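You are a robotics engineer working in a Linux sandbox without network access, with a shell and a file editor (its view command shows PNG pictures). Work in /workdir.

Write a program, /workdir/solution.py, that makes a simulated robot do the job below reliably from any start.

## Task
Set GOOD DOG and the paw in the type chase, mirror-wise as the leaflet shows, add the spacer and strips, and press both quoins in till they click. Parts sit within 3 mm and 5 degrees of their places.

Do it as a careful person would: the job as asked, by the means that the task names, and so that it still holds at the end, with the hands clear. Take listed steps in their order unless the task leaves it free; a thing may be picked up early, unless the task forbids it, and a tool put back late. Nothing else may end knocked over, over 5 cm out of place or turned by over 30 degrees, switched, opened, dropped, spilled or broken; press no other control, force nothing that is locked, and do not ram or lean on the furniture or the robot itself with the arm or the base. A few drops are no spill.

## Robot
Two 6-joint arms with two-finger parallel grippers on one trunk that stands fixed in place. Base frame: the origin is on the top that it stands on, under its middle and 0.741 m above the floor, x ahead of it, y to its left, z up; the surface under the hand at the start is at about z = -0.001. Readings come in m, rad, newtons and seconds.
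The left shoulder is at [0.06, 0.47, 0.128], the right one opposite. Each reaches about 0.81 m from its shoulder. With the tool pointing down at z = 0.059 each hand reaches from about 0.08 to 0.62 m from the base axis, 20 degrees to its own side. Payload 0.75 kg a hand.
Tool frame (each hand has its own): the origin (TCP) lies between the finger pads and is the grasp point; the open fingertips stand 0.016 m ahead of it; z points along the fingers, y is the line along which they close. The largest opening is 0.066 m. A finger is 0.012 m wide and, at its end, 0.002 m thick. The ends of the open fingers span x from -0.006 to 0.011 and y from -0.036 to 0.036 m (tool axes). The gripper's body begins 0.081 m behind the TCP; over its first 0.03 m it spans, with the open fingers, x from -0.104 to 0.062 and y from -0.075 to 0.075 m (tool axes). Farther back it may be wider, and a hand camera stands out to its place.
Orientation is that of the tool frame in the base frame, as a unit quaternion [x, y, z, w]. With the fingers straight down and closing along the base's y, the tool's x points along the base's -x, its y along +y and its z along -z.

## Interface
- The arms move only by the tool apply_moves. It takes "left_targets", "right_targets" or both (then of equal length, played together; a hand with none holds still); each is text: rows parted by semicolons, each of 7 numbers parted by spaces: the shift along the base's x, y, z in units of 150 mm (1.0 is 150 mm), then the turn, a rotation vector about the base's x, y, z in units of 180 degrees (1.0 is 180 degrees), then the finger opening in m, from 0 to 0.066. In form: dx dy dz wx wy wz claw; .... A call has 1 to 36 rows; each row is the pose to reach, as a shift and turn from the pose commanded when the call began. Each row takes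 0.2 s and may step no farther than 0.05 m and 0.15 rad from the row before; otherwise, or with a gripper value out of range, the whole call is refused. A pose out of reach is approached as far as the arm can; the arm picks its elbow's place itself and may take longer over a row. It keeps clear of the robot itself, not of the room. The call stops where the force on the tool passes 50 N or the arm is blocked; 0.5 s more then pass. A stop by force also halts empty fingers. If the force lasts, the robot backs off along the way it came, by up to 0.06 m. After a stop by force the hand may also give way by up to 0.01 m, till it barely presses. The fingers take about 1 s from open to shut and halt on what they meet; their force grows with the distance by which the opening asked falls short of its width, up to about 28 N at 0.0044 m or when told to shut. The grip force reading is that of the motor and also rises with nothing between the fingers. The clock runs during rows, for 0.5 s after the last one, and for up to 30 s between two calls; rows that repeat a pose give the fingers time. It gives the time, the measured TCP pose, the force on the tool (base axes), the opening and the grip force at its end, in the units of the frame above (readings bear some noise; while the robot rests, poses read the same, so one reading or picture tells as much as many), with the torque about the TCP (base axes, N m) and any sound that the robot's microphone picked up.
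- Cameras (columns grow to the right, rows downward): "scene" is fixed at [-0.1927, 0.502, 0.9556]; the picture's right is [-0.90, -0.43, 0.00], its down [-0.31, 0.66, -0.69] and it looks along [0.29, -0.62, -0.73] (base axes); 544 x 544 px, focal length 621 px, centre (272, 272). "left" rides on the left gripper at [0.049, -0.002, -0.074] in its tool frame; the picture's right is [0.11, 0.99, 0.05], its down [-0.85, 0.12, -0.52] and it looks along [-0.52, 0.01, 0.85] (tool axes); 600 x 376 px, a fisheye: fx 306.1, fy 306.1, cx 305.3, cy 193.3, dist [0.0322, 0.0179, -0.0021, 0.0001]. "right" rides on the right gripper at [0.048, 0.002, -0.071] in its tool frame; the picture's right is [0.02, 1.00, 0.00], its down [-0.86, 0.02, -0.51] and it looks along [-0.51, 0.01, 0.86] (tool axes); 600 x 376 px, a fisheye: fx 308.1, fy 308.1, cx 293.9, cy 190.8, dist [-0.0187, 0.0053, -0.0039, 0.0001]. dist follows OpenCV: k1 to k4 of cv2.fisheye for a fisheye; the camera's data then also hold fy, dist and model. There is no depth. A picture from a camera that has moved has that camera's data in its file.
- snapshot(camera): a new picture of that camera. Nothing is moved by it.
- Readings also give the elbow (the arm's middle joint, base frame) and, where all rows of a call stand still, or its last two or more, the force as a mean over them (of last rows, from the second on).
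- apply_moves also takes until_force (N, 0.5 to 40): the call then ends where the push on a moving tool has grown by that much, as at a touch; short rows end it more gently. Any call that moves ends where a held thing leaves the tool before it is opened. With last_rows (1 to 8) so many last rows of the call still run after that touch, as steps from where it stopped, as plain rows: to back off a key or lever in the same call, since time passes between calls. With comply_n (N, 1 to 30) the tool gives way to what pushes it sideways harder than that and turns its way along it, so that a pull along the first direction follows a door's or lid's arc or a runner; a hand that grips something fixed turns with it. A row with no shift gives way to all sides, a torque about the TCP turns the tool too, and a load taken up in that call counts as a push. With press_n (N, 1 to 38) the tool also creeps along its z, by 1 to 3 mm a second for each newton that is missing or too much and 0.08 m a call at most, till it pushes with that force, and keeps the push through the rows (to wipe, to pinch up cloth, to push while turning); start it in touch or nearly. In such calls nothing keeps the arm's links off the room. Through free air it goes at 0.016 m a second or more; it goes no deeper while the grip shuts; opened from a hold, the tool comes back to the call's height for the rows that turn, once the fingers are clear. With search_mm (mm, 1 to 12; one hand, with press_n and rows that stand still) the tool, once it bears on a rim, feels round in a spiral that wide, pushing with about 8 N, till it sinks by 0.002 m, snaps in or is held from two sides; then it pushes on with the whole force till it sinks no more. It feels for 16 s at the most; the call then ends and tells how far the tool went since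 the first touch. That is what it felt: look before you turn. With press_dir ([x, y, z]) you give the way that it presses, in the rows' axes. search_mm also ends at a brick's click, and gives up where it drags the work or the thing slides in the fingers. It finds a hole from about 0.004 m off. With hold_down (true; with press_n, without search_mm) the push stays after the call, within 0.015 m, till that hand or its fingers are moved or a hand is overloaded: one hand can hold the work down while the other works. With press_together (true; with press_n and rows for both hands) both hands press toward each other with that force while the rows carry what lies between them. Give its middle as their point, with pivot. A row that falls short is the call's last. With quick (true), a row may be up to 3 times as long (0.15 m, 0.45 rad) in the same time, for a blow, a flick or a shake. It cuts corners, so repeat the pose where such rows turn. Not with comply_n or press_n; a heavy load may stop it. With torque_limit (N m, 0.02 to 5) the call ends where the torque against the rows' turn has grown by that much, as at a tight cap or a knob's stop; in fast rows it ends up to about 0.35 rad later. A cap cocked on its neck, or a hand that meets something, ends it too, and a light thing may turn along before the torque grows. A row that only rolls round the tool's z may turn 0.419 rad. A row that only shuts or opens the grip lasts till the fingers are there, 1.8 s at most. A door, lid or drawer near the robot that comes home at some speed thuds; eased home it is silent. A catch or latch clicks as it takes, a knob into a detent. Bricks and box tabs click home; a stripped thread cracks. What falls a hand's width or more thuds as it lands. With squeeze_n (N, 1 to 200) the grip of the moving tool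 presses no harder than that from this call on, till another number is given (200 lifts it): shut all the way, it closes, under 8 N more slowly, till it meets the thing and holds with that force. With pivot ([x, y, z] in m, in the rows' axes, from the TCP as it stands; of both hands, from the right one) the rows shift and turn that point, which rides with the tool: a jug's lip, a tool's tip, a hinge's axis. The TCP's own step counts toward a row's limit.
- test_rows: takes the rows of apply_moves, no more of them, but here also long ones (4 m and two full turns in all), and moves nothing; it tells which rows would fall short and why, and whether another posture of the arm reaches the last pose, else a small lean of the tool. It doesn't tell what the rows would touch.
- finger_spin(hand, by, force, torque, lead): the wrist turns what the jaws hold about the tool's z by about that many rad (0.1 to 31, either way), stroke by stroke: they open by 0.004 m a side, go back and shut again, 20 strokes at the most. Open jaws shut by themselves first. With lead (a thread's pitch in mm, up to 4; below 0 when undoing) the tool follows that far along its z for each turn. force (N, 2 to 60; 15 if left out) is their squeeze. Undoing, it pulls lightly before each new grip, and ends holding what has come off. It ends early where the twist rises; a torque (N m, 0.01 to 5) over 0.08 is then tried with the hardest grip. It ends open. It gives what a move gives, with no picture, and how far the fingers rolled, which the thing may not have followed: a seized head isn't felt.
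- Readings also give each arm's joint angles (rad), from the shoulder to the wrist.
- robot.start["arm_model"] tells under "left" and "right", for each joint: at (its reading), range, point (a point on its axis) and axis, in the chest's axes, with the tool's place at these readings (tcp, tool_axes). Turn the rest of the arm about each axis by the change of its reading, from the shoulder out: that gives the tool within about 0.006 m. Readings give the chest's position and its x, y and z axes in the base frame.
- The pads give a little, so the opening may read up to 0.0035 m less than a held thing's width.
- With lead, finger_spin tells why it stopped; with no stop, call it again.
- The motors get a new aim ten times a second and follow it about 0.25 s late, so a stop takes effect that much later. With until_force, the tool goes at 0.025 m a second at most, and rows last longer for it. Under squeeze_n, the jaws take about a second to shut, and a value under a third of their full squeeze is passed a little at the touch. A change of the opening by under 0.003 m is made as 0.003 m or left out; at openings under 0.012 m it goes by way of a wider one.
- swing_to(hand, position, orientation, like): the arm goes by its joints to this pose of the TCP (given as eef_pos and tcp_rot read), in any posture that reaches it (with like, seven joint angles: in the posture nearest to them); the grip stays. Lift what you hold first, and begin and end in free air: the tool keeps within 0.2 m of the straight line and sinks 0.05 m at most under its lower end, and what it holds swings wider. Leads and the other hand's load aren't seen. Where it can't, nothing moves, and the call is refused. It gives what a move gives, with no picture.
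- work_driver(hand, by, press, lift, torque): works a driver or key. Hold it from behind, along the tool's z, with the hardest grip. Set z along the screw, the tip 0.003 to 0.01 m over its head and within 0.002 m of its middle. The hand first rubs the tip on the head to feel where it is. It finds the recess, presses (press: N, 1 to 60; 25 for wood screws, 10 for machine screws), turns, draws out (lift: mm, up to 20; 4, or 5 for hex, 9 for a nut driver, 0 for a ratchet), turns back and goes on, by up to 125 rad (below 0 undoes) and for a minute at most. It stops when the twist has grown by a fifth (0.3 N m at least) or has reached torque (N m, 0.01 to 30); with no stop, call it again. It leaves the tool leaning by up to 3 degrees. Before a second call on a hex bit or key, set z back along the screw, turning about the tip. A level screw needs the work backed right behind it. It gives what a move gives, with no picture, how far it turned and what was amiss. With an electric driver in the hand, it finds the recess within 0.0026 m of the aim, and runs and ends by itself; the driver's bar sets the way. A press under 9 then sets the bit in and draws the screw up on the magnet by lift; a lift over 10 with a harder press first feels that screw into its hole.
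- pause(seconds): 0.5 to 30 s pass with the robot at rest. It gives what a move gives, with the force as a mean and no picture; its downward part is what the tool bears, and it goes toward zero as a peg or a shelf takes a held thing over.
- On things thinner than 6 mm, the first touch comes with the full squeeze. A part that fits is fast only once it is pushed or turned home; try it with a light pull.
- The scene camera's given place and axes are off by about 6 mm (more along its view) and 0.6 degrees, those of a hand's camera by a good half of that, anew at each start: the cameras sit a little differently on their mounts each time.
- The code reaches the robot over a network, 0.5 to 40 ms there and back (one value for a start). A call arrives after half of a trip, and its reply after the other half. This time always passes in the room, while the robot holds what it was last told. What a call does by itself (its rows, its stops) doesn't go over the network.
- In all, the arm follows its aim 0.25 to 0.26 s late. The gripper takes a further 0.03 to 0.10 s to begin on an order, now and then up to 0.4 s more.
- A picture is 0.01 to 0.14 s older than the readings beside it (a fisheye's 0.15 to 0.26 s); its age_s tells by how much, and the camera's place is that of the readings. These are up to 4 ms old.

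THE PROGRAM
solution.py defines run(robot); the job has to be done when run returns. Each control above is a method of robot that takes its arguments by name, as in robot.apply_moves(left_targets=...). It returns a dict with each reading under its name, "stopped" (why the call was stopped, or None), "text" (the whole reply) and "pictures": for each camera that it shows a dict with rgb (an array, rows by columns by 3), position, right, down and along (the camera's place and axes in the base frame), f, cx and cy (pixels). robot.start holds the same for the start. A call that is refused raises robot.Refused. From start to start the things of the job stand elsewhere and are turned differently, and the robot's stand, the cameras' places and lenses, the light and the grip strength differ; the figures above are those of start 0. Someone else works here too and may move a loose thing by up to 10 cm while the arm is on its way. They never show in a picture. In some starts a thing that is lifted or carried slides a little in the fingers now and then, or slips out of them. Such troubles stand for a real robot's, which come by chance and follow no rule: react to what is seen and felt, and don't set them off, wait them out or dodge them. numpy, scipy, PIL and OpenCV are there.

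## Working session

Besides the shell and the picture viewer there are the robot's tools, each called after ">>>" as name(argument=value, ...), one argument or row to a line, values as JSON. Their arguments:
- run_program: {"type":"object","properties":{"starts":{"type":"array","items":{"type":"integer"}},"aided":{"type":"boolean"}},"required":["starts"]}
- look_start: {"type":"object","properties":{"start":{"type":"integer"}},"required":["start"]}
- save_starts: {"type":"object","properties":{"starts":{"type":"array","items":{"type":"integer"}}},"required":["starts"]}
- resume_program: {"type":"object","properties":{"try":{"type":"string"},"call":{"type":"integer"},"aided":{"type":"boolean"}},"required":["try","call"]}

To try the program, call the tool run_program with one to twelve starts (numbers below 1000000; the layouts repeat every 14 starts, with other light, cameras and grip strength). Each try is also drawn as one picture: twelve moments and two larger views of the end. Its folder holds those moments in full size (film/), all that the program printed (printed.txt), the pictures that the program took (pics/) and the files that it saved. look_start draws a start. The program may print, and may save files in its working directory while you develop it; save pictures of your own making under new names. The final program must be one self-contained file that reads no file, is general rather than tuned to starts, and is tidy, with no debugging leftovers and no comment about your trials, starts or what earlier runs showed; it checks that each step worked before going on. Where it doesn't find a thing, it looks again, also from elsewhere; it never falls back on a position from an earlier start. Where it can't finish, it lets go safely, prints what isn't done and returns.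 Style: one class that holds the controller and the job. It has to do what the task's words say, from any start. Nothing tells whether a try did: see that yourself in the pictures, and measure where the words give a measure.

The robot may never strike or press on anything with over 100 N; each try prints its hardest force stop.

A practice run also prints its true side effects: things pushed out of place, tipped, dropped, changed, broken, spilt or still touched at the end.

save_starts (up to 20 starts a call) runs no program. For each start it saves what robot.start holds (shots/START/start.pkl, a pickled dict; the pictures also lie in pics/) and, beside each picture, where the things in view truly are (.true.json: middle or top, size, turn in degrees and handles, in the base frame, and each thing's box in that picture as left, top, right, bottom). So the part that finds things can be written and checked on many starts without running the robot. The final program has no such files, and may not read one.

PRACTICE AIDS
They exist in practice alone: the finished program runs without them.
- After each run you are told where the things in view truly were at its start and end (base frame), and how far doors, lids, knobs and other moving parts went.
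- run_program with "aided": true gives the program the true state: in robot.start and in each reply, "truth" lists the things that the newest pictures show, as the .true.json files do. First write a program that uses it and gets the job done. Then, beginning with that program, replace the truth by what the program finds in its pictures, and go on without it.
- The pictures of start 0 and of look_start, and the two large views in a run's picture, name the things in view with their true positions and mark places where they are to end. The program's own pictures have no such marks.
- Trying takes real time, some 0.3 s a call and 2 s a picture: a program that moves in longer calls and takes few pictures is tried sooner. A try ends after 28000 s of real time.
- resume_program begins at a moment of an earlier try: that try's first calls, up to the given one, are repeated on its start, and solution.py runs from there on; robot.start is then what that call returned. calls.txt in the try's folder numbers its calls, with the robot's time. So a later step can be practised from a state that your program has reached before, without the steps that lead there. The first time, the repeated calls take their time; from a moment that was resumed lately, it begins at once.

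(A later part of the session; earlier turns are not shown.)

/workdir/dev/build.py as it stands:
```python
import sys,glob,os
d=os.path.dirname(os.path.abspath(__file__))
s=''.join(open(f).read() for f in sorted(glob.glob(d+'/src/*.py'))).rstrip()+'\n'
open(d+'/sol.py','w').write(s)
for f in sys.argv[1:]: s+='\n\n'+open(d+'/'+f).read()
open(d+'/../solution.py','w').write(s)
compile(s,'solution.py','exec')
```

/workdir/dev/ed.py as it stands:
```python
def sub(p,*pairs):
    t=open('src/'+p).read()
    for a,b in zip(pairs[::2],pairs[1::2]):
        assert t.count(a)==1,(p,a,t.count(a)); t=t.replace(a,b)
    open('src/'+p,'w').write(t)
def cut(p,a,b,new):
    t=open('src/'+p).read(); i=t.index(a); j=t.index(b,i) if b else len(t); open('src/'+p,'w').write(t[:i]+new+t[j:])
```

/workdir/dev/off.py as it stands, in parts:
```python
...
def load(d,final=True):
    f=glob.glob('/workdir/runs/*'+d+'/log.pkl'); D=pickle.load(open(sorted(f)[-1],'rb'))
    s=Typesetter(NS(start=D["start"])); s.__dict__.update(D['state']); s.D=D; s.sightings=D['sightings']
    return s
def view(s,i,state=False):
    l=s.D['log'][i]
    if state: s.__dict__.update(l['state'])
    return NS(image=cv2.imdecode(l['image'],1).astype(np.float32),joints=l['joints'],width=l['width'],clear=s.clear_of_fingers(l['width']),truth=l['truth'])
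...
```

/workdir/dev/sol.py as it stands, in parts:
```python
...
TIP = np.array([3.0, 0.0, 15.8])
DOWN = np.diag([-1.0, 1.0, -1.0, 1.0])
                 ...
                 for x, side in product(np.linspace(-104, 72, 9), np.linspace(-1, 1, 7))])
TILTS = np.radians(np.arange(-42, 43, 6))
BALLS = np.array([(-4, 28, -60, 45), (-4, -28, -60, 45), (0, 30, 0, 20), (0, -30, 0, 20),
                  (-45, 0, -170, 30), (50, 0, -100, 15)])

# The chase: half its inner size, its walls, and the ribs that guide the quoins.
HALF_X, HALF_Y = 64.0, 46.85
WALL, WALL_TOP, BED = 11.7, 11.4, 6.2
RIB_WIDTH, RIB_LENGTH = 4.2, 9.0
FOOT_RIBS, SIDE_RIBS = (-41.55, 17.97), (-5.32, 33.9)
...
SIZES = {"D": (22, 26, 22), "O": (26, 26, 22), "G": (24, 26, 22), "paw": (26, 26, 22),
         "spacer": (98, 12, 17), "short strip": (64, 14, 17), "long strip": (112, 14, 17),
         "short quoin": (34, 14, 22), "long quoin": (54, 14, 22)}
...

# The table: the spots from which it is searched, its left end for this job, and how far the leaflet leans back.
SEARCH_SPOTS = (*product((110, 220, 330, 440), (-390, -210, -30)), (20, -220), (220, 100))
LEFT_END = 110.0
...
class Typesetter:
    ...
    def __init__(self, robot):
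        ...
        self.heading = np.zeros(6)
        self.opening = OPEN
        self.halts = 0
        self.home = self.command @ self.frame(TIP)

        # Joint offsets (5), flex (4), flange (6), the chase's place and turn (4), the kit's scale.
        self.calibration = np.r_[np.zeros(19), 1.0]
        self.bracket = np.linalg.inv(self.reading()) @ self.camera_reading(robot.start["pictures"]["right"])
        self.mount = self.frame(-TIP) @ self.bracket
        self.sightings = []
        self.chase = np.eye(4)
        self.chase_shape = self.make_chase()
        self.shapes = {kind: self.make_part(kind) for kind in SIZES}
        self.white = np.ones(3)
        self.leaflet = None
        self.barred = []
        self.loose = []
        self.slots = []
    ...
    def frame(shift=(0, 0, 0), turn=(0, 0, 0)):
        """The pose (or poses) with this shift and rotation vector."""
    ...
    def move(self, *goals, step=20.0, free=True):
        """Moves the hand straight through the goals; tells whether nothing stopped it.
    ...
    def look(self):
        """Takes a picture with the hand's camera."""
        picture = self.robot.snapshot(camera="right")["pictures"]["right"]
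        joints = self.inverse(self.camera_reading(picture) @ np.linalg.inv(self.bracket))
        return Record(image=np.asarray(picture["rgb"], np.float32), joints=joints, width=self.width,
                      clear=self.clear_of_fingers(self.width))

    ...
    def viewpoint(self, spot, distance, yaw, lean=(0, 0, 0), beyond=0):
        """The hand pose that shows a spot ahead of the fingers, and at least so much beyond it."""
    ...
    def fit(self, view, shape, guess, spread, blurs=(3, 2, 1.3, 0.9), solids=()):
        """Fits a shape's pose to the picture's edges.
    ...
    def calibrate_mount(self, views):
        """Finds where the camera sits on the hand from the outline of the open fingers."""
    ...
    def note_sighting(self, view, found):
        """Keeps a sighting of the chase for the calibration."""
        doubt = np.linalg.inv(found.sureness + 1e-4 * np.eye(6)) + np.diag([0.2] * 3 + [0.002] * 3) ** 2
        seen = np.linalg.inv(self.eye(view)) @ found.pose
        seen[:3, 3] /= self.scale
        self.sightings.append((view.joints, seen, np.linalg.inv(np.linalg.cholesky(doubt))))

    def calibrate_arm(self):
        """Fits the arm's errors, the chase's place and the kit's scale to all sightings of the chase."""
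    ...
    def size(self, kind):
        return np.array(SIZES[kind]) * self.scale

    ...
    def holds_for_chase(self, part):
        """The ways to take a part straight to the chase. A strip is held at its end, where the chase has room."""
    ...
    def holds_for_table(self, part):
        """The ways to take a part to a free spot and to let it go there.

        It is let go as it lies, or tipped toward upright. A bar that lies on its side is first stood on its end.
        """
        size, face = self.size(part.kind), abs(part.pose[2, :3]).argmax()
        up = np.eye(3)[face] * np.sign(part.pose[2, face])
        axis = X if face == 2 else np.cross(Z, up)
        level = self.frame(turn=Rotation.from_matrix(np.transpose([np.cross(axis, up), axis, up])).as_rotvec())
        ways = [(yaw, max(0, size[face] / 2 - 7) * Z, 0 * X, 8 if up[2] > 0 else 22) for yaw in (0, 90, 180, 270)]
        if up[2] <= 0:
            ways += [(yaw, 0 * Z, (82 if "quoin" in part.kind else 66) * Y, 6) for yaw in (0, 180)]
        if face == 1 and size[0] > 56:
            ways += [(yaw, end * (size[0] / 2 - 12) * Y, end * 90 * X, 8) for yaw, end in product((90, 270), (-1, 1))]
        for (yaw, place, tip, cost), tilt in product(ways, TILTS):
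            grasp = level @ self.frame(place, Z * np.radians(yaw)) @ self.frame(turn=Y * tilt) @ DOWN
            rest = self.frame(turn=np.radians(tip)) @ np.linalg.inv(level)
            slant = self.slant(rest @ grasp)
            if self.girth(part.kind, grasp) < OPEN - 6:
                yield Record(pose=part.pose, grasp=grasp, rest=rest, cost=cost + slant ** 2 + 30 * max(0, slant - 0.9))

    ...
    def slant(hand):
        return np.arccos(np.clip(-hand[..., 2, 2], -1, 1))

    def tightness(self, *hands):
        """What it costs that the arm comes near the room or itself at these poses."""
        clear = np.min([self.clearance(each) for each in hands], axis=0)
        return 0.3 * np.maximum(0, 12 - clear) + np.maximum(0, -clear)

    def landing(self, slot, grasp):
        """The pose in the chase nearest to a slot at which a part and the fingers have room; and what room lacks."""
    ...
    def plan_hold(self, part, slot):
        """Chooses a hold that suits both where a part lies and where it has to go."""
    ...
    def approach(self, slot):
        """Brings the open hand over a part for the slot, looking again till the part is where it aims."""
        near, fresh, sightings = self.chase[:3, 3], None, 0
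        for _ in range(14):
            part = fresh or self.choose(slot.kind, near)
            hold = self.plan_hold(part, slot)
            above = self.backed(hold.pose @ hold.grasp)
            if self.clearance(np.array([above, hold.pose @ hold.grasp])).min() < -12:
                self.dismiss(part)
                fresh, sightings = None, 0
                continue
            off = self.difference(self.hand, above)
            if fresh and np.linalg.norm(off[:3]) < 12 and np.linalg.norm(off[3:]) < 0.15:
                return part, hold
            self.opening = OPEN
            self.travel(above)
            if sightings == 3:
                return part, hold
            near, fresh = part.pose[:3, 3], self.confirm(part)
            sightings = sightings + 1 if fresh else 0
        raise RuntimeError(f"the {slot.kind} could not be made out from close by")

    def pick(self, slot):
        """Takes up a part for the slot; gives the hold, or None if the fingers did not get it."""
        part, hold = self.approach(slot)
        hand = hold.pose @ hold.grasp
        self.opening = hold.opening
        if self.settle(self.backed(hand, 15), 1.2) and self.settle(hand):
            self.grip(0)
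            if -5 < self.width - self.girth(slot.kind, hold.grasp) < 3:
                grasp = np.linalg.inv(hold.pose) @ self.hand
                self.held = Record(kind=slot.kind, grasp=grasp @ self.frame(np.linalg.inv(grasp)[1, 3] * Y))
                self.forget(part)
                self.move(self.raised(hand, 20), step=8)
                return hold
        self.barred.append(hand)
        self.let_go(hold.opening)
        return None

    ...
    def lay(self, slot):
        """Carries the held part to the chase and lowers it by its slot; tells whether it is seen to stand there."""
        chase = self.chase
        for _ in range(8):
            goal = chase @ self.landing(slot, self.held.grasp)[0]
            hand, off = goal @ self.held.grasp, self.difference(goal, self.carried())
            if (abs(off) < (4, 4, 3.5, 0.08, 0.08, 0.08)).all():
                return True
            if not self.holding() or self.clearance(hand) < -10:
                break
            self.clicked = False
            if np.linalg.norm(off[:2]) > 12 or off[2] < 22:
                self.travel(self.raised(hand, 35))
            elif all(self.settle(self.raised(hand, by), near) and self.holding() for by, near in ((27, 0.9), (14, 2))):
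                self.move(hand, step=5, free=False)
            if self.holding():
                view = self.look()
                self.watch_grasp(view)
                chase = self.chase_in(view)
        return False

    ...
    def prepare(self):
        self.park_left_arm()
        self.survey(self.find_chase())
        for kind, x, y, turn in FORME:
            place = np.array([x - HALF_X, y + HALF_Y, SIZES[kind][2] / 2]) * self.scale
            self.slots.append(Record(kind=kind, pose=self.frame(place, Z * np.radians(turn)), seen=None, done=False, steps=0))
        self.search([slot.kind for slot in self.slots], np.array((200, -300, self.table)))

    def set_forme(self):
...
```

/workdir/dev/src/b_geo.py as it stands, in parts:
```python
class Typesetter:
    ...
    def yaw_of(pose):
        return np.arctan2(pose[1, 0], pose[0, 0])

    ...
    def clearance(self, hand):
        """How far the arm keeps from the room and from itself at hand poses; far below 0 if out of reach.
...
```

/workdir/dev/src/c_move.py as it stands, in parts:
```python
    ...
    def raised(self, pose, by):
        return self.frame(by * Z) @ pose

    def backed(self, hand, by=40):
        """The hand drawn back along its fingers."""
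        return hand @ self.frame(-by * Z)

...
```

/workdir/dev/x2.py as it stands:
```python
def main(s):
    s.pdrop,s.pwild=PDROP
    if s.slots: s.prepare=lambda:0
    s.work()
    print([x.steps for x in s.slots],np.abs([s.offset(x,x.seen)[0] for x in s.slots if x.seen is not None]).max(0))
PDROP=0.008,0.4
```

```bash
cd /workdir/dev; grep -n "long strip" ../runs/030_start159/trace.txt | cut -c1-170 | head -14; cat off.py | cut -c1-220 | head -40
```

```text
114:[120/17 1049s] STEP long strip 1 None
115:[120/17 1049s] plan long strip [414.  43.  -1.] cost 3.1 tilt 24 yaw 121 clear -13 spare 14 
145:[182/46 1147s] plan long strip [413.  42.  -1.] cost 3.1 tilt 24 yaw 121 clear -12 spare 14 
175:[242/75 1238s] plan long strip [413.  43.  -0.] cost 3.1 tilt 24 yaw 121 clear -12 spare 14 
209:[311/108 1344s] TRACE long strip [ 292. -166.] None 8s [([0.416, 0.042, 0.001], 0)]
214:[319/112 1362s] TRACE long strip [ 330 -210] None 8s [([0.416, 0.042, 0.001], 0)]
219:[327/116 1380s] TRACE long strip [ 220 -210] None 8s [([0.416, 0.042, 0.001], 0)]
224:[335/120 1398s] TRACE long strip [330 -30] None 8s [([0.416, 0.042, 0.001], 0)]
229:[343/124 1417s] TRACE long strip [ 440 -210] None 5s [([0.416, 0.042, 0.001], 0)]
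234:[351/128 1433s] TRACE long strip [220 -30] None 7s [([0.416, 0.042, 0.001], 0)]
239:[359/132 1450s] TRACE long strip [ 110 -210] None 5s [([0.416, 0.042, 0.001], 0)]
244:[367/136 1467s] TRACE long strip [440 -30] None 5s [([0.416, 0.042, 0.001], 0)]
249:[375/140 1486s] TRACE long strip [ 330 -390] None 5s [([0.416, 0.042, 0.001], 0)]
254:[385/144 1510s] TRACE long strip [110 -30] None 5s [([0.416, 0.042, 0.001], 0)]
import pickle,glob,cv2,numpy as np,time,sys
from types import SimpleNamespace as NS
import sol
from sol import *
np.set_printoptions(suppress=True,linewidth=200,precision=2)
def load(d,final=True):
    f=glob.glob('/workdir/runs/*'+d+'/log.pkl'); D=pickle.load(open(sorted(f)[-1],'rb'))
    s=Typesetter(NS(start=D["start"])); s.__dict__.update(D['state']); s.D=D; s.sightings=D['sightings']
    return s
def view(s,i,state=False):
    l=s.D['log'][i]
    if state: s.__dict__.update(l['state'])
    return NS(image=cv2.imdecode(l['image'],1).astype(np.float32),joints=l['joints'],width=l['width'],clear=s.clear_of_fingers(l['width']),truth=l['truth'])
def br(im,top=None):
    top=top or np.percentile(im,99.5)*1.05
    return np.ascontiguousarray(np.clip(255*(np.maximum(im,0)/top)**0.7,0,255).astype(np.uint8)[:,:,::-1])
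def grid(ims,n,f='a'):
    ims=list(ims)+[ims[0]*0]*(-len(ims)%n); cv2.imwrite('/workdir/v/%s.png'%f,np.vstack([np.hstack(ims[j:j+n]) for j in range(0,len(ims),n)]))
def draw(s,v,im,shape,pose,col=(0,255,0),z=1):
    eye=s.eye(v); P=s.apply(pose,shape.edges[:,:2].mean(1)*s.scale); ok=~s.hidden(P,eye[:3,3],[(shape,pose)])
    for p in s.project(s.apply(np.linalg.inv(eye),P[ok])): cv2.circle(im,tuple(np.int32(((p+.5)*z-.5)*16)),12,col,-1,cv2.LINE_AA,4)
names=['008_start0','008_start4']+['009_start%d'%i for i in (2,3,7,9,101,109,111,114,116,123,131,136)]
K={'letter d':'D','letter o':'O','letter g':'G','paw':'paw','blue line':'spacer','short wood':'short strip','long wood':'long strip','short quoin':'short quoin','long quoin':'long quoin'}
def setwhite(s,V): s.white=np.ones(3); s.white=np.median(np.vstack([s.colours(v,s.apply(s.chase,[(x,y,0) for x in(-20,0,20) for y in (-10,0,10)])) for v in V[3:11]]),0)
def moves(s):
    s.reply=s.robot.start; cmd=Typesetter(NS(start=s.robot.start)).command; seq=[]; q0=s.joints
    for n,k,a,o in s.D['calls']:
        if k!='apply_moves' or 'right_targets' not in a: continue
        rows=np.array([[float(x) for x in r.split()] for r in a['right_targets'].split(';')]); cs=[cmd]
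        for r in rows:
            c=cmd.copy(); c[:3,3]+=r[:3]*150; c[:3,:3]=Rotation.from_rotvec(r[3:6]*np.pi).as_matrix()@cmd[:3,:3]; cs.append(c)
        s.reply=o; seq.append(NS(n=n,J=s.inverse(np.array(cs)),q0=q0,q=s.joints,f=np.array(o['right_contact_force']))); cmd=s.reading() if o['stopped'] else cs[-1]; q0=s.joints
    return seq
```

```bash
cd /workdir/dev; cat src/e_calib.py; grep -h " plan " ../runs/022_*/trace.txt | sed -E 's/.*plan ([a-zA-Z ]+) \[.*clear (-?[0-9]+).*/\2 \1/' | sort -n | head -12
```

```text
    # ------------------------------------------------------------------ calibration

    def calibrate_mount(self, views):
        """Finds where the camera sits on the hand from the outline of the open fingers."""
        view = Record(image=np.percentile([each.image for each in views], 75, axis=0).astype(np.float32))
        edges = []
        for side in (-1, 1):
            tip, low, high = (self.finger_corners(views[0].width, side, rise) for rise in (0, 2, 25))
            edges += self.pieces(tip[0] - 1.5 * X, tip[1] + 1.5 * X, Z, Z, 2)
            edges += self.pieces(low[1], high[1], Z, Z, 4) + self.pieces(low[2], high[2], Z, Z, 4)
        ends = np.array(edges)[:, :2]
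        points = ends[:, :1] + np.linspace(0, 1, 7)[:, None] * (ends[:, 1:] - ends[:, :1])
        for reach in (36, 24, 16, 8, 4, 3):
            to_camera = np.linalg.inv(self.mount)
            pixels = self.project(self.apply(to_camera, points))
            normal, offsets, _ = self.edge_candidates(view, pixels, reach, masked=False)

            def gaps(shift):
                moved = self.project(self.apply(to_camera, points[:, 3] - shift))
                return ((moved - pixels[:, 3]) * normal).sum(1) - offsets[:, 0]

            solved = least_squares(gaps, np.zeros(3), loss="soft_l1", f_scale=reach / 10)
            self.mount = self.frame(solved.x) @ self.mount
        for each in views:
            each.clear = self.clear_of_fingers(each.width)
        return np.median(abs(solved.fun)) < 1

    def spot_chase(self, view, around):
        """Looks for the chase's dark frame anywhere near a point of the table."""
        pitch, half = 2.0, 280
        image, seen = self.plan_view(view, self.frame(around), half, pitch)
        shade = np.log(image.mean(2) + 5)
        shade[~seen] = np.median(shade[seen])
        x, y = np.meshgrid(*[np.arange(-55, 56) * pitch] * 2)
        matches = []
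        for yaw, size in product(np.radians(np.arange(-180, 0, 4)), (0.9, 1.0, 1.1)):
            out = np.maximum(abs(x * np.cos(yaw) + y * np.sin(yaw)) / size - HALF_X,
                             abs(y * np.cos(yaw) - x * np.sin(yaw)) / size - HALF_Y)
            bands = [np.float32((out > low) & (out < low + WALL)) for low in (-WALL - 6, 0, WALL + 2)]
            bed, wall, table = (cv2.matchTemplate(shade, band / band.sum(), cv2.TM_CCORR) for band in bands)
            _, score, _, corner = cv2.minMaxLoc(np.minimum(bed, table) + 0.5 * (bed + table) - 2 * wall)
            matches.append((score, yaw, size, corner))
        _, yaw, size, corner = max(matches)
        eye = self.eye(view)[:3, 3]
        place = around + (*((np.array(corner) + 55) * pitch - half), 0)
        place = eye + (place - eye) * self.scale / size - 0.7 * WALL_TOP * Z
        tilts = 0.07 * np.array([0 * X, X, -X, Y, -Y])
        fits = [self.fit(view, self.chase_shape, self.frame(place, tilt) @ self.frame(turn=Z * (yaw + flip)),
                         (20, 30, 0.1, 0.1), (6, 4, 3, 2, 2, 1.3, 0.9))
                for flip, tilt in product((0, np.pi), tilts)]
        return max(fits, key=lambda found: found.support)

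    def note_sighting(self, view, found):
        """Keeps a sighting of the chase for the calibration."""
        doubt = np.linalg.inv(found.sureness + 1e-4 * np.eye(6)) + np.diag([0.2] * 3 + [0.002] * 3) ** 2
        seen = np.linalg.inv(self.eye(view)) @ found.pose
        seen[:3, 3] /= self.scale
        self.sightings.append((view.joints, seen, np.linalg.inv(np.linalg.cholesky(doubt))))

    def calibrate_arm(self):
        """Fits the arm's errors, the chase's place and the kit's scale to all sightings of the chase."""
        joints, seen, weights = map(np.array, zip(*self.sightings))
        spread = np.array([0.03, 0.03, 0.08, 0.06, 0.06] + [0.012] * 4 + [1.0] * 3 + [0.006] * 3)

        def misfit(values):
            scaled = seen.copy()
            scaled[:, :3, 3] *= values[19]
            chase = self.frame(values[15:18], Z * values[18])
            gaps = self.difference(self.hand_at(joints, values) @ self.mount @ scaled, chase)
            return np.r_[np.einsum("nij,nj->ni", weights, gaps).ravel(), values[:15] / spread, (values[19] - 1) / 0.06]

        self.calibration = least_squares(misfit, self.calibration, loss="soft_l1", f_scale=2,
                                         x_scale=np.r_[spread, 10, 10, 10, 0.03, 0.03]).x
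        self.chase = self.frame(self.calibration[15:18], Z * self.calibration[18])

    def find_chase(self):
        """Finds the chase and learns the arm's errors by viewing it from several sides."""
        views = []
        spots = np.array([(330, -170, 10), (250, -130, 10), (380, -100, 10)], float)
        for spot in spots:
            self.move(self.viewpoint(spot, 340, 0.3))
            views.append(self.look())
        if not self.calibrate_mount(views):
            raise RuntimeError("the fingers were not found in the hand camera's picture")
        fits = [self.spot_chase(view, spot) for view, spot in zip(views, spots)]
        view, found = max(zip(views, fits), key=lambda pair: pair[1].support ** 2 * pair[1].count)
        if found.support < 0.4:
            raise RuntimeError("the chase was not found")
        self.calibration[15:19] = *found.pose[:3, 3], self.yaw_of(found.pose)
        self.note_sighting(view, found)
        self.calibrate_arm()
        stations = [(240, 0.0, (0, 0)), (190, -0.8, (0.3, 0)), (150, 0.0, (0, 0)), (180, 0.8, (0, -0.35)),
                    (150, 1.6, (0, 0)), (200, 2.3, (-0.25, 0)), (160, 3.1, (0, 0)), (260, 1.6, (0.2, 0))]
        for distance, yaw, lean in stations:
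            self.move(self.viewpoint(self.chase[:3, 3], distance, yaw, (*lean, 0)))
            views.append(self.look())
            self.sight_chase(views[-1], (8, 6, 4, 3, 2, 1.3, 0.9))
        self.sightings = []
        for view in views:
            found = self.fit(view, self.chase_shape, self.chase, (5, 5, 0.02, 0.02))
            if found.support > 0.4:
                self.note_sighting(view, found)
        if len(self.sightings) < 6:
            raise RuntimeError("the chase was not seen well enough to guide the arm")
        self.calibrate_arm()
        return views

    def sight_chase(self, view, blurs):
        fits = [self.fit(view, self.chase_shape, self.chase, (10, 10, 0.02, 0.05), blurs[skip:])
                for skip in (0, 3)]
        found = max(fits, key=lambda each: each.support)
        if found.support > 0.4:
            self.note_sighting(view, found)
            self.calibrate_arm()
        return found

-7 long quoin
-6 long quoin
-1 D
-1 D
10 G
11 G
11 long strip
12 long strip
13 long quoin
14 long quoin
14 long quoin
14 long quoin
```

```bash
cd /workdir/dev; cat > t.py <<'E'
from off import *
s=load('030_start159'); v=view(s,17,True); s.reply=s.D['calls'][118][3]
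p=[x for x in s.loose if x.kind=='long strip'][0]; print(p.pose[:3,3],s.leaflet[:3,3],s.leaflet[:3,0],len(s.barred))
for name,H in (('chase',list(s.holds_for_chase(p))),('table',list(s.holds_for_table(p)))):
    hands=np.array([h.pose@h.grasp for h in H]); c=np.array([s.clearance(x) for x in (hands,s.raised(hands,40),s.backed(hands))]).T
    for i in np.argsort(-c.min(1))[:8]:
        h=H[i]; ex=''
        if h.rest is None:
            pose,lack=s.landing(s.slots[10],h.grasp); ex='lack %.1f there %.0f'%(lack,s.clearance(s.chase@pose@h.grasp))
        print(name,'tilt %.0f yaw %.0f'%(np.degrees(s.slant(hands[i])),np.degrees(s.yaw_of(hands[i]@DOWN))),c[i].round(),'cost %.1f'%h.cost,hands[i][:3,3].round(),ex)
E
python3 t.py; ls ../runs | grep -E "start(5|117|131|145|159|103)$"; grep -h "plan long strip" ../runs/02[0-3]*/trace.txt | cut -c1-110 | awk '{print $5,$6,$7,$(NF-6),$(NF-2),$NF}' | sort | uniq | head -20
```

```text
[413.65  42.78  -0.76] [ 461.24 -187.55   -7.49] [ 0.88 -0.11 -0.45] 0
chase tilt 24 yaw 121 [-13.   6.  -5.] cost 3.1 [438.   2.   2.] lack 0.0 there 71
chase tilt 30 yaw 121 [-20.  -2. -15.] cost 3.7 [438.   2.   2.] lack 0.0 there 60
chase tilt 36 yaw 121 [-28. -10. -26.] cost 4.4 [438.   2.   2.] lack 0.0 there 48
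chase tilt 24 yaw -59 [-31. -13. -23.] cost 3.1 [438.   2.   2.] lack 0.0 there 58
chase tilt 42 yaw 121 [-35. -17. -36.] cost 5.2 [438.   2.   2.] lack 0.0 there 12
chase tilt 30 yaw -59 [-40. -21. -35.] cost 3.7 [438.   2.   2.] lack 0.0 there 18
chase tilt 36 yaw -59 [-48. -29. -46.] cost 4.4 [438.   2.   2.] lack 0.0 there 11
chase tilt 42 yaw -59 [-55. -37. -56.] cost 5.2 [438.   2.   2.] lack 0.0 there 3
table tilt 36 yaw 121 [-3. 15. -1.] cost 8.4 [414.  43.   0.] 
table tilt 42 yaw 121 [-10.   8. -11.] cost 8.5 [414.  43.   0.] 
table tilt 36 yaw -59 [-23.  -5. -21.] cost 8.4 [414.  43.   0.] 
table tilt 42 yaw -59 [-30. -12. -31.] cost 8.5 [414.  43.   0.] 
table tilt 18 yaw 121 [-200. -200. -200.] cost 8.1 [414.  43.   0.] 
table tilt 12 yaw 121 [-200. -200. -200.] cost 8.0 [414.  43.   0.] 
table tilt 30 yaw 121 [   5. -200.   10.] cost 8.3 [414.  43.   0.] 
table tilt 24 yaw 121 [-200. -200. -200.] cost 8.2 [414.  43.   0.] 
009_start131
020_start5
024_start159
025_start159
026_start159
027_start159
028_start159
029_start159
030_start159
strip [ 375. 4.4 102 35
strip [ 376. 4.5 102 34
strip [374. 43. 0 43 14
strip [374. 44. 1 43 14
strip [403. 90. 4.8 95 30
strip [404. -60. 5.0 55 67
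strip [404. 88. 4.9 95 29
strip [405. -60. 5.2 55 66
strip [417. -77. 5.0 77 19
strip [418. -79. 5.1 77 18
strip [418. 34. 4.4 92 49
strip [419. 32. 4.7 73 57
strip [419. 35. 4.4 92 49
strip [420. 32. 4.8 73 56
strip [422. -80. 4.9 97 11
strip [422. -80. 4.9 97 12
strip [424. -79. 5.1 97 18
strip [427. 22. 4.4 87 33
strip [427. 22. 4.4 87 34
strip [441. -37. 4.9 65 45
```

```bash
cd /workdir/dev; cp -r src src_030; cat ed.py; cat > t.py <<'E'
from ed import *
sub('i_plan','''        ways = [(yaw, max(0, size[face] / 2 - 7) * Z, 0 * X, 8 if up[2] > 0 else 22) for yaw in (0, 90, 180, 270)]
''','''        ways = [(yaw, roll, max(0, size[face] / 2 - 7) * Z, 0 * X, (8 if up[2] > 0 else 22) + 8 * abs(roll))
                for yaw, roll in product((0, 90, 180, 270), ROLLS)]
''','''ways += [(yaw, 0 * Z, (82''','''ways += [(yaw, 0, 0 * Z, (82''',
'''            ways += [(yaw, end * (size[0] / 2 - 12) * Y, end * 90 * X, 8) for yaw, end in product((90, 270), (-1, 1))]
        for (yaw, place, tip, cost), tilt in product(ways, TILTS):
            grasp = level @ self.frame(place, Z * np.radians(yaw)) @ self.frame(turn=Y * tilt) @ DOWN
''','''            ways += [(yaw, 0, end * (size[0] / 2 - 12) * Y, end * 90 * X, 8)
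                     for yaw, end in product((90, 270), (-1, 1))]
        for (yaw, roll, place, tip, cost), tilt in product(ways, TILTS):
            lean = self.frame(turn=X * roll) @ self.frame(turn=Y * tilt)
            grasp = level @ self.frame(place, Z * np.radians(yaw)) @ lean @ DOWN
''','''        return 0.3 * np.maximum(0, 12 - clear) + np.maximum(0, -clear)
''','''        return 0.3 * np.maximum(0, 12 - clear) + np.maximum(0, -clear) + 40 * (clear < GRAZE + 4)
''')
sub('a_head','''TILTS = np.radians(np.arange(-42, 43, 6))
BALLS = np.array([(-4, 28, -60, 45), (-4, -28, -60, 45), (0, 30, 0, 20), (0, -30, 0, 20),
                  (-45, 0, -170, 30), (50, 0, -100, 15)])
''','''BALLS = np.array([(-4, 28, -60, 45), (-4, -28, -60, 45), (0, 30, 0, 20), (0, -30, 0, 20),
                  (-45, 0, -170, 30), (50, 0, -100, 15)])

# A hold: how the hand may lean along and across the fingers' pads, and the least clearance at which it is tried.
TILTS, ROLLS = np.radians(np.arange(-42, 43, 6)), np.radians(np.arange(-24, 25, 8))
GRAZE = -12.0
''')
sub('j_job','.min() < -12:','.min() < GRAZE:','self.clearance(hand) < -10:','self.clearance(hand) < GRAZE:',
'''hold.grasp) < 3:''','''hold.grasp) < (3 if hold.rest is None else 7):''',
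'''            place = np.array([x - HALF_X, y + HALF_Y, SIZES[kind][2] / 2]) * self.scale
            self.slots.append(Record(kind=kind, pose=self.frame(place, Z * np.radians(turn)), seen=None, done=False, steps=0))
''','''            place = np.array([x - HALF_X, y + HALF_Y, SIZES[kind][2] / 2]) * self.scale
            pose = self.frame(place, Z * np.radians(turn))
            self.slots.append(Record(kind=kind, pose=pose, seen=None, done=False, steps=0))
''')
E
python3 t.py; python3 build.py; cat src/d_cam.py src/f_parts.py; tail -3 sol.py
```

```text
def sub(p,*pairs):
    t=open('src/'+p).read()
    for a,b in zip(pairs[::2],pairs[1::2]):
        assert t.count(a)==1,(p,a,t.count(a)); t=t.replace(a,b)
    open('src/'+p,'w').write(t)
def cut(p,a,b,new):
    t=open('src/'+p).read(); i=t.index(a); j=t.index(b,i) if b else len(t); open('src/'+p,'w').write(t[:i]+new+t[j:])
    # ------------------------------------------------------------------ the camera

    def camera_reading(self, picture):
        axes = np.transpose([picture["right"], picture["down"], picture["along"]])
        return self.frame(1000 * np.array(picture["position"]), Rotation.from_matrix(axes).as_rotvec())

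    def look(self):
        """Takes a picture with the hand's camera."""
        picture = self.robot.snapshot(camera="right")["pictures"]["right"]
        joints = self.inverse(self.camera_reading(picture) @ np.linalg.inv(self.bracket))
        return Record(image=np.asarray(picture["rgb"], np.float32), joints=joints, width=self.width,
                      clear=self.clear_of_fingers(self.width))

    def eye(self, view):
        """The camera's true pose for a view."""
        return self.hand_at(view.joints) @ self.mount

    def project(self, points):
        """Pixels of points given in the camera's frame."""
        lens = self.robot.start["pictures"]["right"]
        radius = np.maximum(np.hypot(points[..., 0], points[..., 1]), 1e-9)
        angle = np.arctan2(radius, points[..., 2])
        bent = angle * np.polyval([*lens["dist"][::-1], 1], np.minimum(angle, 1.4) ** 2) / radius
        return points[..., :2] * bent[..., None] * (lens["f"], lens["fy"]) + (lens["cx"], lens["cy"])

    @staticmethod
    def sample(image, pixels, border=cv2.BORDER_REPLICATE):
        flat = pixels.reshape(-1, pixels.shape[-2], 2).astype(np.float32)
        values = cv2.remap(image, flat, None, cv2.INTER_LINEAR, borderMode=border)
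        return values.reshape(pixels.shape[:-1] + image.shape[2:])

    def in_sight(self, view, pixels):
        return self.sample(view.clear, pixels, cv2.BORDER_CONSTANT) > 0.99

    @staticmethod
    def finger_corners(width, side, rise):
        """Corners of a finger's section `rise` above its tip: near inner, far inner, near outer."""
        inner, outer = width / 2 + 0.093 * rise, width / 2 + 1.5 + 0.443 * rise
        near, far = 5 + 0.196 * rise, -5 - 0.349 * rise
        return np.array([(near, side * inner, -rise), (far, side * inner, -rise), (near, side * outer, -rise)])

    def clear_of_fingers(self, width):
        """The part of the picture that the fingers leave free."""
        covered = np.zeros(np.shape(self.robot.start["pictures"]["right"]["rgb"])[:2], np.uint8)
        for side, rise in product((-1, 1), range(0, 80, 8)):
            corners = np.vstack([self.finger_corners(width, side, rise + more) for more in (0, 8)])
            if rise >= 48:
                corners = np.vstack([corners, corners + (3, side * 25, 0)])
            pixels = self.project(self.apply(np.linalg.inv(self.mount), corners))
            cv2.fillConvexPoly(covered, cv2.convexHull(np.int32(pixels.round())), 1)
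        clear = 1 - cv2.dilate(covered, np.ones((7, 7), np.uint8)).astype(np.float32)
        clear[:2] = clear[-2:] = clear[:, :12] = clear[:, -12:] = 0
        return clear

    def viewpoint(self, spot, distance, yaw, lean=(0, 0, 0), beyond=0):
        """The hand pose that shows a spot ahead of the fingers, and at least so much beyond it."""
        lens = self.robot.start["pictures"]["right"]
        tip = self.apply(np.linalg.inv(self.mount), 5 * X)
        rim = lens["cy"] / lens["fy"]
        angle = max(0.55 * (rim + np.arctan2(tip[1], tip[2])), beyond / distance) - rim
        ahead = self.apply(self.mount, distance * np.array([0, np.sin(angle), np.cos(angle)]))
        return self.frame(spot, lean) @ self.upright((0, 0, 0), yaw) @ self.frame(-ahead * (1, 0, 1))

    def plan_view(self, view, plane, half, pitch=1.0):
        """The picture laid onto a square of a plane (columns along its x), and what of that is in sight."""
        ticks = np.arange(-round(half / pitch), round(half / pitch) + 1) * pitch
        x, y = np.meshgrid(ticks, ticks)
        pixels = self.project(self.apply(np.linalg.inv(self.eye(view)) @ plane, np.stack([x, y, 0 * x], -1)))
        return self.sample(view.image, pixels), self.in_sight(view, pixels)

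    # ------------------------------------------------------------------ fitting shapes to edges

    @staticmethod
    def pieces(start, end, face, other_face, length=5.0):
        """An edge cut into pieces: each has its two ends and the normals of the faces that meet there."""
        ends = np.linspace(start, end, max(1, round(np.linalg.norm(np.subtract(end, start)) / length)) + 1)
        return [(a, b, face, other_face) for a, b in zip(ends[:-1], ends[1:])]

    def make_chase(self):
        x, y, rib = HALF_X, HALF_Y, RIB_WIDTH / 2
        ribs = [(at - rib, -y, at + rib, RIB_LENGTH - y) for at in FOOT_RIBS]
        ribs += [(x - RIB_LENGTH, at - rib, x, at + rib) for at in SIDE_RIBS]
        outer = (-x - WALL, -y - WALL, x + WALL, y + WALL)
        walls = [(*outer[:2], -x, outer[3]), (x, *outer[1:]), (*outer[:3], -y), (outer[0], y, *outer[2:])]
        edges = []
        for box, way in [(outer, 1), ((-x, -y, x, y), -1)] + [(box, 1) for box in ribs]:
            corners = np.array([(box[i], box[j], 0) for i, j in ((0, 1), (2, 1), (2, 3), (0, 3))])
            for a, b in zip(corners, np.roll(corners, -1, 0)):
                face = way * np.cross(b - a, Z) / np.linalg.norm(b - a)
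                edges += self.pieces(a + WALL_TOP * Z, b + WALL_TOP * Z, face, Z)
                if box != outer:
                    edges += self.pieces(a, b, face, face)
        boxes = [((*box[:2], -BED), (*box[2:], WALL_TOP)) for box in walls + ribs]
        return Record(edges=np.array(edges), boxes=np.array(boxes))

    def edge_candidates(self, view, pixels, reach, masked=True):
        """For each edge piece: its normal, and the offsets and strengths of sharp steps beside it."""
        along = pixels[:, -1] - pixels[:, 0]
        normal = along[:, ::-1] * (-1, 1) / (np.linalg.norm(along, axis=1, keepdims=True) + 1e-9)
        offsets = np.arange(-reach - 5, reach + 5.1, 0.5)
        comb = pixels[:, :, None] + normal[:, None, None] * offsets[:, None]
        profile = self.sample(view.image, comb).mean(1)
        fine, broad = (2 * gaussian_filter1d(profile, blur, axis=1, order=1, mode="nearest") for blur in (1.6, 6))
        sharp = np.maximum(((fine - broad) * fine).sum(2), 0) / (np.linalg.norm(fine, axis=2) + 1e-6)
        strength = sharp / np.sqrt(3 * gaussian_filter1d(profile.mean(2), 3, axis=1, mode="nearest") + 30)
        strength *= abs(offsets) <= reach
        if masked:
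            strength *= self.in_sight(view, comb[:, 0]) & self.in_sight(view, comb[:, -1])
        left, middle, right = sharp[:, :-2], sharp[:, 1:-1], sharp[:, 2:]
        peaks = np.where((middle > left) & (middle >= right), strength[:, 1:-1], 0)
        exact = offsets[1:-1] + np.clip(0.25 * (left - right) / np.minimum(left - 2 * middle + right, -1e-6), -1, 1)
        best = np.argsort(-peaks, axis=1)[:, :4]
        return normal, np.take_along_axis(exact, best, 1), np.take_along_axis(peaks, best, 1)

    def hidden(self, points, eye, solids):
        """Which points the solids (pairs of shape and pose) hide from the eye."""
        blocked = np.zeros(points.shape[:-1], bool)
        for shape, pose in solids:
            local = self.apply(np.linalg.inv(pose), points)[..., None, :]
            ray = self.apply(np.linalg.inv(pose), eye) - local + 1e-9
            low = (shape.boxes[:, 0] * self.scale + 0.2 - local) / ray
            high = (shape.boxes[:, 1] * self.scale - 0.2 - local) / ray
            blocked |= (np.maximum(np.minimum(low, high).max(-1), 0) < np.maximum(low, high).min(-1)).any(-1)
        return blocked

    def fit(self, view, shape, guess, spread, blurs=(3, 2, 1.3, 0.9), solids=()):
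        """Fits a shape's pose to the picture's edges.

        `spread` tells how far it may be from the guess (sideways, up, in tilt, in turn) and `blurs`
        how many pixels an edge may be off, round by round. The result tells what share of the edges
        in sight was found (`support`; `merit` stresses its worst side), how many were in sight (`count`,
        `share`), and how sure the pose is.
        """
        eye = self.eye(view)
        to_camera = np.linalg.inv(eye)
        tether = np.kron(np.eye(2), guess[:3, :3]) / np.repeat(spread, (2, 1, 2, 1))[:, None]
        prior = tether.T @ tether
        nudges = self.frame(0.01 * np.eye(6)[:, :3], 0.0001 * np.eye(6)[:, 3:])
        middles = shape.edges[:, :2, :2].mean(1) / shape.boxes.max((0, 1))[:2]
        sides = np.hstack([middles, -middles]).argmax(1)
        found = nothing = Record(pose=guess, support=0.0, merit=0.0, count=0, share=0.0)
        for blur in blurs:
            pose = found.pose
            ends = shape.edges[:, :2] * self.scale
            sight = self.apply(np.linalg.inv(pose), eye[:3, 3]) - ends.mean(1)
            facing = np.einsum("nfk,nk->nf", shape.edges[:, 2:], sight).max(1) > 0.1 * np.linalg.norm(sight, axis=1)
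            seen = facing & self.in_sight(view, self.project(self.apply(to_camera @ pose, ends))).all(1)
            seen &= ~self.hidden(self.apply(pose, ends), eye[:3, 3], [(shape, pose), *solids]).any(1)
            if seen.sum() < 6:
                return nothing
            points = ends[seen, :1] + np.linspace(0.08, 0.92, 7)[:, None] * (ends[seen, 1:] - ends[seen, :1])
            pixels = self.project(self.apply(to_camera @ pose, points))
            normal, offsets, strength = self.edge_candidates(view, pixels, np.ceil(2.5 * blur + 1))
            trust = strength ** 2 / (strength ** 2 + (0.08 + 0.04 * blur) ** 2)
            for _ in range(4):
                moved = np.array([self.apply(to_camera @ each, points[:, 3]) for each in (pose, *(pose @ nudges))])
                across = ((self.project(moved) - pixels[:, 3]) * normal).sum(2)
                slope = (across[1:] - across[0]).T / np.repeat([0.01, 0.0001], 3)
                gaps = offsets - across[0][:, None]
                votes = trust * np.exp(-0.5 * (gaps / blur) ** 2)
                weight = 1 / (votes.sum(1) + 0.3) / blur ** 2
                sureness = slope.T @ (slope * (votes.sum(1) * weight)[:, None])
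                pull = slope.T @ ((votes * gaps).sum(1) * weight) - prior @ self.difference(guess, pose)
                step = np.linalg.solve(sureness + prior, pull)
                pose = pose @ self.frame(step[:3], step[3:])
            support = votes.max(1).mean()
            weakest = min(votes[sides[seen] == side].max(1).mean() for side in set(sides[seen]))
            found = Record(pose=pose, support=support, merit=0.75 * support + 0.25 * weakest,
                           count=seen.sum(), share=seen.sum() / facing.sum(), sureness=sureness)
        return found


    # ------------------------------------------------------------------ the parts' looks

    @staticmethod
    def sign(kind, x, y):
        """Where a block's face is raised, when it stands the right way round in the chase."""
        def oval(u, v, a, b):
            return (u / a) ** 2 + (v / b) ** 2 < 1

        if kind == "O":
            return oval(x, y, 10.9, 11.3) & ~oval(x, y, 6.1, 6.6)
        if kind == "G":
            ring = ~oval(x, y, 5.3, 6.6) & ~((x < 0) & (y > 1.2) & (y < 5.2))
            return oval(x, y, 10.2, 11.3) & (ring | (x < -0.5) & (y > -3) & (y <= 1.2))
        if kind == "D":
            bow = np.minimum(x - 1.5, 0)
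            return oval(bow, y, 10.5, 11.1) & (x < 9.1) & ~(oval(bow, y, 6.0, 6.4) & (x < 4.4))
        u, v = abs(x) - 8.3, y - 2.3
        toes = oval(abs(x) - 3.2, y - 7.3, 2.1, 3.2) | oval(0.94 * u - 0.34 * v, 0.34 * u + 0.94 * v, 2.1, 3.2)
        return toes | oval(x, y + 3, 4.6, 4.8) | oval(abs(x) - 3.7, y + 5.5, 3.3, 3.2)

    def make_part(self, kind):
        """A part's edges and body; for a block also its sign's look from above, every 5 degrees."""
        half = np.array(SIZES[kind]) / 2
        edges, stamps = [], []
        square = np.array([(-1, -1, 1), (1, -1, 1), (1, 1, 1), (-1, 1, 1)])
        levels = [half * (1, 1, -1), half]
        if "quoin" in kind:
            levels[:1] = levels[0] - TAPER[0] * (X + Y), levels[0] + TAPER[1] * Z
        rings = np.array(levels)[:, None] * square
        sides = np.cross(np.roll(rings, -1, 1)[:-1] - rings[:-1], rings[1:] - rings[:-1])
        faces = np.array([[-Z] * 4, *sides / np.linalg.norm(sides, axis=2, keepdims=True), [Z] * 4])
        for level, corner in product(range(len(levels)), range(4)):
            edges += self.pieces(rings[level, corner - 1], rings[level, corner], *faces[level:level + 2, corner - 1])
            if level:
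                edges += self.pieces(*rings[level - 1:level + 1, corner], *faces[level, [corner - 1, corner]])
        body = Record(edges=np.array(edges), boxes=np.array([[rings[-2, 0], half]]))
        if kind in TYPE:
            raised = self.sign(kind, *np.meshgrid(*[np.arange(-260, 261) / 20] * 2))
            for contour in cv2.findContours(np.uint8(raised), cv2.RETR_LIST, cv2.CHAIN_APPROX_NONE)[0]:
                corners = np.insert(cv2.approxPolyDP(contour, 3, True)[:, 0] / 20 - 13, 2, half[2], axis=1)
                for a, b in zip(corners, np.roll(corners, -1, 0)):
                    out = np.cross(Z, b - a) / np.linalg.norm(b - a)
                    edges += self.pieces(a, b, out, out)
                    edges += self.pieces(a + RELIEF * Z, b + RELIEF * Z, 0.2 * Z - out, 0.2 * Z - out)
            x, y = np.meshgrid(*[np.arange(-48, 49) / 4] * 2)
            for yaw in np.radians(np.arange(0, 360, 5)):
                raised = self.sign(kind, x * np.cos(yaw) + y * np.sin(yaw), y * np.cos(yaw) - x * np.sin(yaw))
                stamps.append(self.normalised(-cv2.GaussianBlur(np.float32(raised), (0, 0), 3)[::4, ::4]))
        return Record(edges=np.array(edges), boxes=body.boxes, body=body, stamps=np.array(stamps))

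    @staticmethod
    def normalised(patches):
        """The round middle of 25 x 25 patches, without their brightness and contrast."""
        values = patches[..., np.hypot(*np.mgrid[-12:13, -12:13]) < 13.2]
        values = values - values.mean(-1, keepdims=True)
        return values / (np.linalg.norm(values, axis=-1, keepdims=True) + 1e-6)

    def size(self, kind):
        return np.array(SIZES[kind]) * self.scale

    def corners(self, kind, pose):
        return self.apply(pose, self.size(kind) * list(product((-0.5, 0.5), repeat=3)))

    def likenesses(self, kind):
        """The turns that leave a part's look as it is."""
        count = 1 if kind in ("D", "G", "paw") else 2
        return self.frame(turn=np.outer(np.arange(count) * np.pi, Z))

def run(robot):
    Typesetter(robot).work()Traceback (most recent call last):
  File "/workdir/dev/t.py", line 2, in <module>
    sub('i_plan','''        ways = [(yaw, max(0, size[face] / 2 - 7) * Z, 0 * X, 8 if up[2] > 0 else 22) for yaw in (0, 90, 180, 270)]
    ~~~^^^^^^^^^^^^^^^^^^^^^^^^^^^^^^^^^^^^^^^^^^^^^^^^^^^^^^^^^^^^^^^^^^^^^^^^^^^^^^^^^^^^^^^^^^^^^^^^^^^^^^^^^^^^^^^^^^^^^^^^^^^^^^^
    ''','''        ways = [(yaw, roll, max(0, size[face] / 2 - 7) * Z, 0 * X, (8 if up[2] > 0 else 22) + 8 * abs(roll))
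    ^^^^^^^^^^^^^^^^^^^^^^^^^^^^^^^^^^^^^^^^^^^^^^^^^^^^^^^^^^^^^^^^^^^^^^^^^^^^^^^^^^^^^^^^^^^^^^^^^^^^^^^^^^^^^^^^^^^
    ...<11 lines>...
    ''','''        return 0.3 * np.maximum(0, 12 - clear) + np.maximum(0, -clear) + 40 * (clear < GRAZE + 4)
    ^^^^^^^^^^^^^^^^^^^^^^^^^^^^^^^^^^^^^^^^^^^^^^^^^^^^^^^^^^^^^^^^^^^^^^^^^^^^^^^^^^^^^^^^^^^^^^^^^^^^^^^^
    ''')
    ^^^^
  File "/workdir/dev/ed.py", line 2, in sub
    t=open('src/'+p).read()
      ~~~~^^^^^^^^^^
FileNotFoundError: [Errno 2] No such file or directory: 'src/i_plan'
```

```bash
cd /workdir/dev; sed -i "s#'src/'+p#'src/'+p.removesuffix('.py')+'.py'#g" ed.py; python3 t.py; cat > t.py <<'E'
from ed import *
cut('e_calib','    def find_chase(self):',None,'''    def discover_chase(self):
        """Looks over the table, from ever more places, till the fingers and the chase are made out; gives the views."""
        views, spots = [], []
        for places in CHASE_SPOTS:
            for place in places:
                spots.append(np.array((*place, 10.0)))
                self.move(self.viewpoint(spots[-1], 340, 0.3))
                views.append(self.look())
            if self.calibrate_mount(views):
                fits = map(self.spot_chase, views, spots)
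                view, found = max(zip(views, fits), key=lambda pair: pair[1].support ** 2 * pair[1].count)
                if found.support > 0.4:
                    self.calibration[15:19] = *found.pose[:3, 3], self.yaw_of(found.pose)
                    self.note_sighting(view, found)
                    self.calibrate_arm()
                    return views
        raise RuntimeError("the hand camera did not make out the fingers and the chase")

    def find_chase(self):
        """Finds the chase and learns the arm's errors by viewing it from several sides; gives the views."""
        views = self.discover_chase()
        stations = [(240, 0.0, (0, 0)), (190, -0.8, (0.3, 0)), (150, 0.0, (0, 0)), (180, 0.8, (0, -0.35)),
                    (150, 1.6, (0, 0)), (200, 2.3, (-0.25, 0)), (160, 3.1, (0, 0)), (260, 1.6, (0.2, 0))]
        for distance, yaw, lean in stations:
            station = self.viewpoint(self.chase[:3, 3], distance, yaw, (*lean, 0))
            if self.clearance(station) < GRAZE:
                continue
            self.move(station)
            views.append(self.look())
            fits = [self.fit(views[-1], self.chase_shape, self.chase, (10, 10, 0.02, 0.05), blurs)
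                    for blurs in ((8, 6, 4, 3, 2, 1.3, 0.9), (3, 2, 1.3, 0.9))]
            self.note_sighting(views[-1], max(fits, key=lambda found: found.support))
            self.calibrate_arm()
        self.sightings = []
        for view in views:
            self.note_sighting(view, self.fit(view, self.chase_shape, self.chase, (5, 5, 0.02, 0.02)))
        if len(self.sightings) < 6:
            raise RuntimeError("the chase was not seen well enough to guide the arm")
        self.calibrate_arm()
        return views
''')
sub('e_calib','''        """Keeps a sighting of the chase for the calibration."""
''','''        """Keeps a sighting of the chase for the calibration, if it is a good one."""
        if found.support < 0.4:
            return
''','''        for reach in (36, 24''','''        self.mount = self.frame(-TIP) @ self.bracket
        for reach in (36, 24''')
sub('a_head','''# The table: the spots from which it is searched, its left end for this job, and how far the leaflet leans back.
''','''# The table: the spots at which it is searched, its left end for this job, and how far the leaflet leans back.
CHASE_SPOTS = (((330, -170), (250, -130), (380, -100)), ((400, -250), (260, -280), (290, -190)),
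               ((420, -30), (340, 40), (240, 0)))
''')
E
python3 t.py; python3 build.py; cat > t.py <<'E'
from off import *
for n in names:
    s=load(n); s.reply=s.robot.start; s.leaflet=None; s.loose=[]; s.barred=[]; s.slots=[]
    st=[(240, 0.0, (0, 0)), (190, -0.8, (0.3, 0)), (150, 0.0, (0, 0)), (180, 0.8, (0, -0.35)),(150, 1.6, (0, 0)), (200, 2.3, (-0.25, 0)), (160, 3.1, (0, 0)), (260, 1.6, (0.2, 0))]
    print(n,s.chase[:2,3].round(),[int(s.clearance(s.viewpoint(s.chase[:3,3],d,y,(*l,0)))) for d,y,l in st])
print([int(s.clearance(s.viewpoint(np.array((*p,10.)),340,.3))) for q in CHASE_SPOTS for p in q])
E
python3 t.py; awk 'length>120{print FILENAME": "FNR}' sol.py; python3 -m pyflakes sol.py; python3 -m pycodestyle --max-line-length=120 sol.py | head; grep -n -B2 -- "# -----" sol.py | grep -v -- "^--" | cut -c1-60 | head -50
```

```text
008_start0 [ 282. -131.] [123, 72, 145, 122, 153, 177, 134, 66]
008_start4 [ 307. -159.] [108, 69, 134, 105, 140, 174, 123, 57]
009_start2 [ 346. -182.] [105, 72, 129, 98, 134, 166, 120, 61]
009_start3 [ 374. -156.] [128, 88, 146, 119, 152, 177, 139, 82]
009_start7 [ 296. -183.] [84, 53, 115, 79, 117, 151, 106, 36]
009_start9 [ 331. -121.] [143, 93, 161, 136, 162, 179, 150, 88]
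009_start101 [ 372. -158.] [132, 90, 150, 127, 151, 168, 141, 87]
009_start109 [ 316. -135.] [128, 80, 148, 124, 157, 177, 139, 76]
009_start111 [ 327. -152.] [122, 80, 144, 120, 152, 169, 133, 73]
009_start114 [ 344. -183.] [106, 70, 129, 99, 135, 168, 116, 62]
009_start116 [ 306. -159.] [109, 69, 135, 107, 141, 171, 124, 58]
009_start123 [ 316. -136.] [124, 84, 148, 120, 152, 173, 141, 68]
009_start131 [ 292. -166.] [97, 62, 126, 95, 131, 166, 119, 47]
009_start136 [ 326. -198.] [92, 60, 118, 86, 123, 154, 105, 49]
[97, 98, 173, 78, 0, 66, -200, -200, -200]
116-        self.clicked = False
117-
118:    # --------------------------------------------------
142-        return np.arctan2(pose[1, 0], pose[0, 0])
143-
144:    # --------------------------------------------------
242-        return self.calibration[17] - BED * self.scale
243-
244:    # --------------------------------------------------
383-        raise RuntimeError("the left hand could not be m
384-
385:    # --------------------------------------------------
453-        return self.sample(view.image, pixels), self.in_
454-
455:    # --------------------------------------------------
554-        return found
555-
556:    # --------------------------------------------------
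673-        return views
674-
675:    # --------------------------------------------------
741-        return self.frame(turn=np.outer(np.arange(count)
742-
743:    # --------------------------------------------------
958-            self.observe(self.look_at(spot, distance, ya
959-
960:    # --------------------------------------------------
1058-        return best
1059-
1060:    # -------------------------------------------------
1161-        return best
1162-
1163:    # -------------------------------------------------
1282-        return pose
1283-
1284:    # -------------------------------------------------
1438-        return self.clicked and self.within(slot, 2.5, 
1439-
1440:    # -------------------------------------------------
python3.13: No module named pyflakes
python3.13: No module named pycodestyle
```

```bash
cd /workdir/dev; cat > t.py <<'E'
from ed import *
sub('a_head','''CHASE_SPOTS = (((330, -170), (250, -130), (380, -100)), ((400, -250), (260, -280), (290, -190)),
               ((420, -30), (340, 40), (240, 0)))
''','''CHASE_SPOTS = ((330, -170), (250, -130), (380, -100)), ((290, -80), (400, -250), (280, -230))
''')
E
python3 t.py; python3 build.py; cat > t.py <<'E'
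from off import *
s=load('030_start159'); v=view(s,17,True); s.reply=s.D['calls'][118][3]
p=[x for x in s.loose if x.kind=='long strip'][0]
t=time.time(); h=s.plan_hold(p,s.slots[10]); H=h.pose@h.grasp; print(time.time()-t,h.cost,h.rest is None,np.degrees(s.slant(H)),H[2,:3],s.clearance(H))
s.leaflet=None; print([int(s.clearance(s.viewpoint(np.array((*p,10.)),340,.3))) for q in CHASE_SPOTS for p in q])
import ast,re
src=open('sol.py').read(); T=ast.parse(src)
for n in ast.walk(T):
    if isinstance(n,ast.FunctionDef):
        if len(re.findall(r'\b'+n.name+r'\b',src))<2: print('unused',n.name)
        st={x.id for x in ast.walk(n) if isinstance(x,ast.Name) and isinstance(x.ctx,ast.Store)}|{a.arg for a in n.args.args}
        ld={x.id for x in ast.walk(n) if isinstance(x,ast.Name) and isinstance(x.ctx,ast.Load)}
        if st-ld-{'_'}: print(n.name,st-ld-{'_'})
for c in set(re.findall(r'\b[A-Z_]{3,}\b',src)):
    if len(re.findall(r'\b'+c+r'\b',src))<2: print('const',c)
E
python3 t.py; sed -n '/^import ast/,$p' t.py > lint.py; sed -i 's/^PDROP=.*/PDROP=0,0/' x2.py; python3 build.py
```

```text
0.036224365234375 9.180084883142303 False 14.452513388798756 [ 0.21  0.14 -0.97] 22.42968510225629
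[98, 100, 175, 159, 79, 37]
unused run
unused __init__
const RETR_LIST
const TM_CCORR
const CHAIN_APPROX_NONE
const GOOD
const INTER_LINEAR
const BORDER_CONSTANT
const DOG
const BORDER_REPLICATE
```

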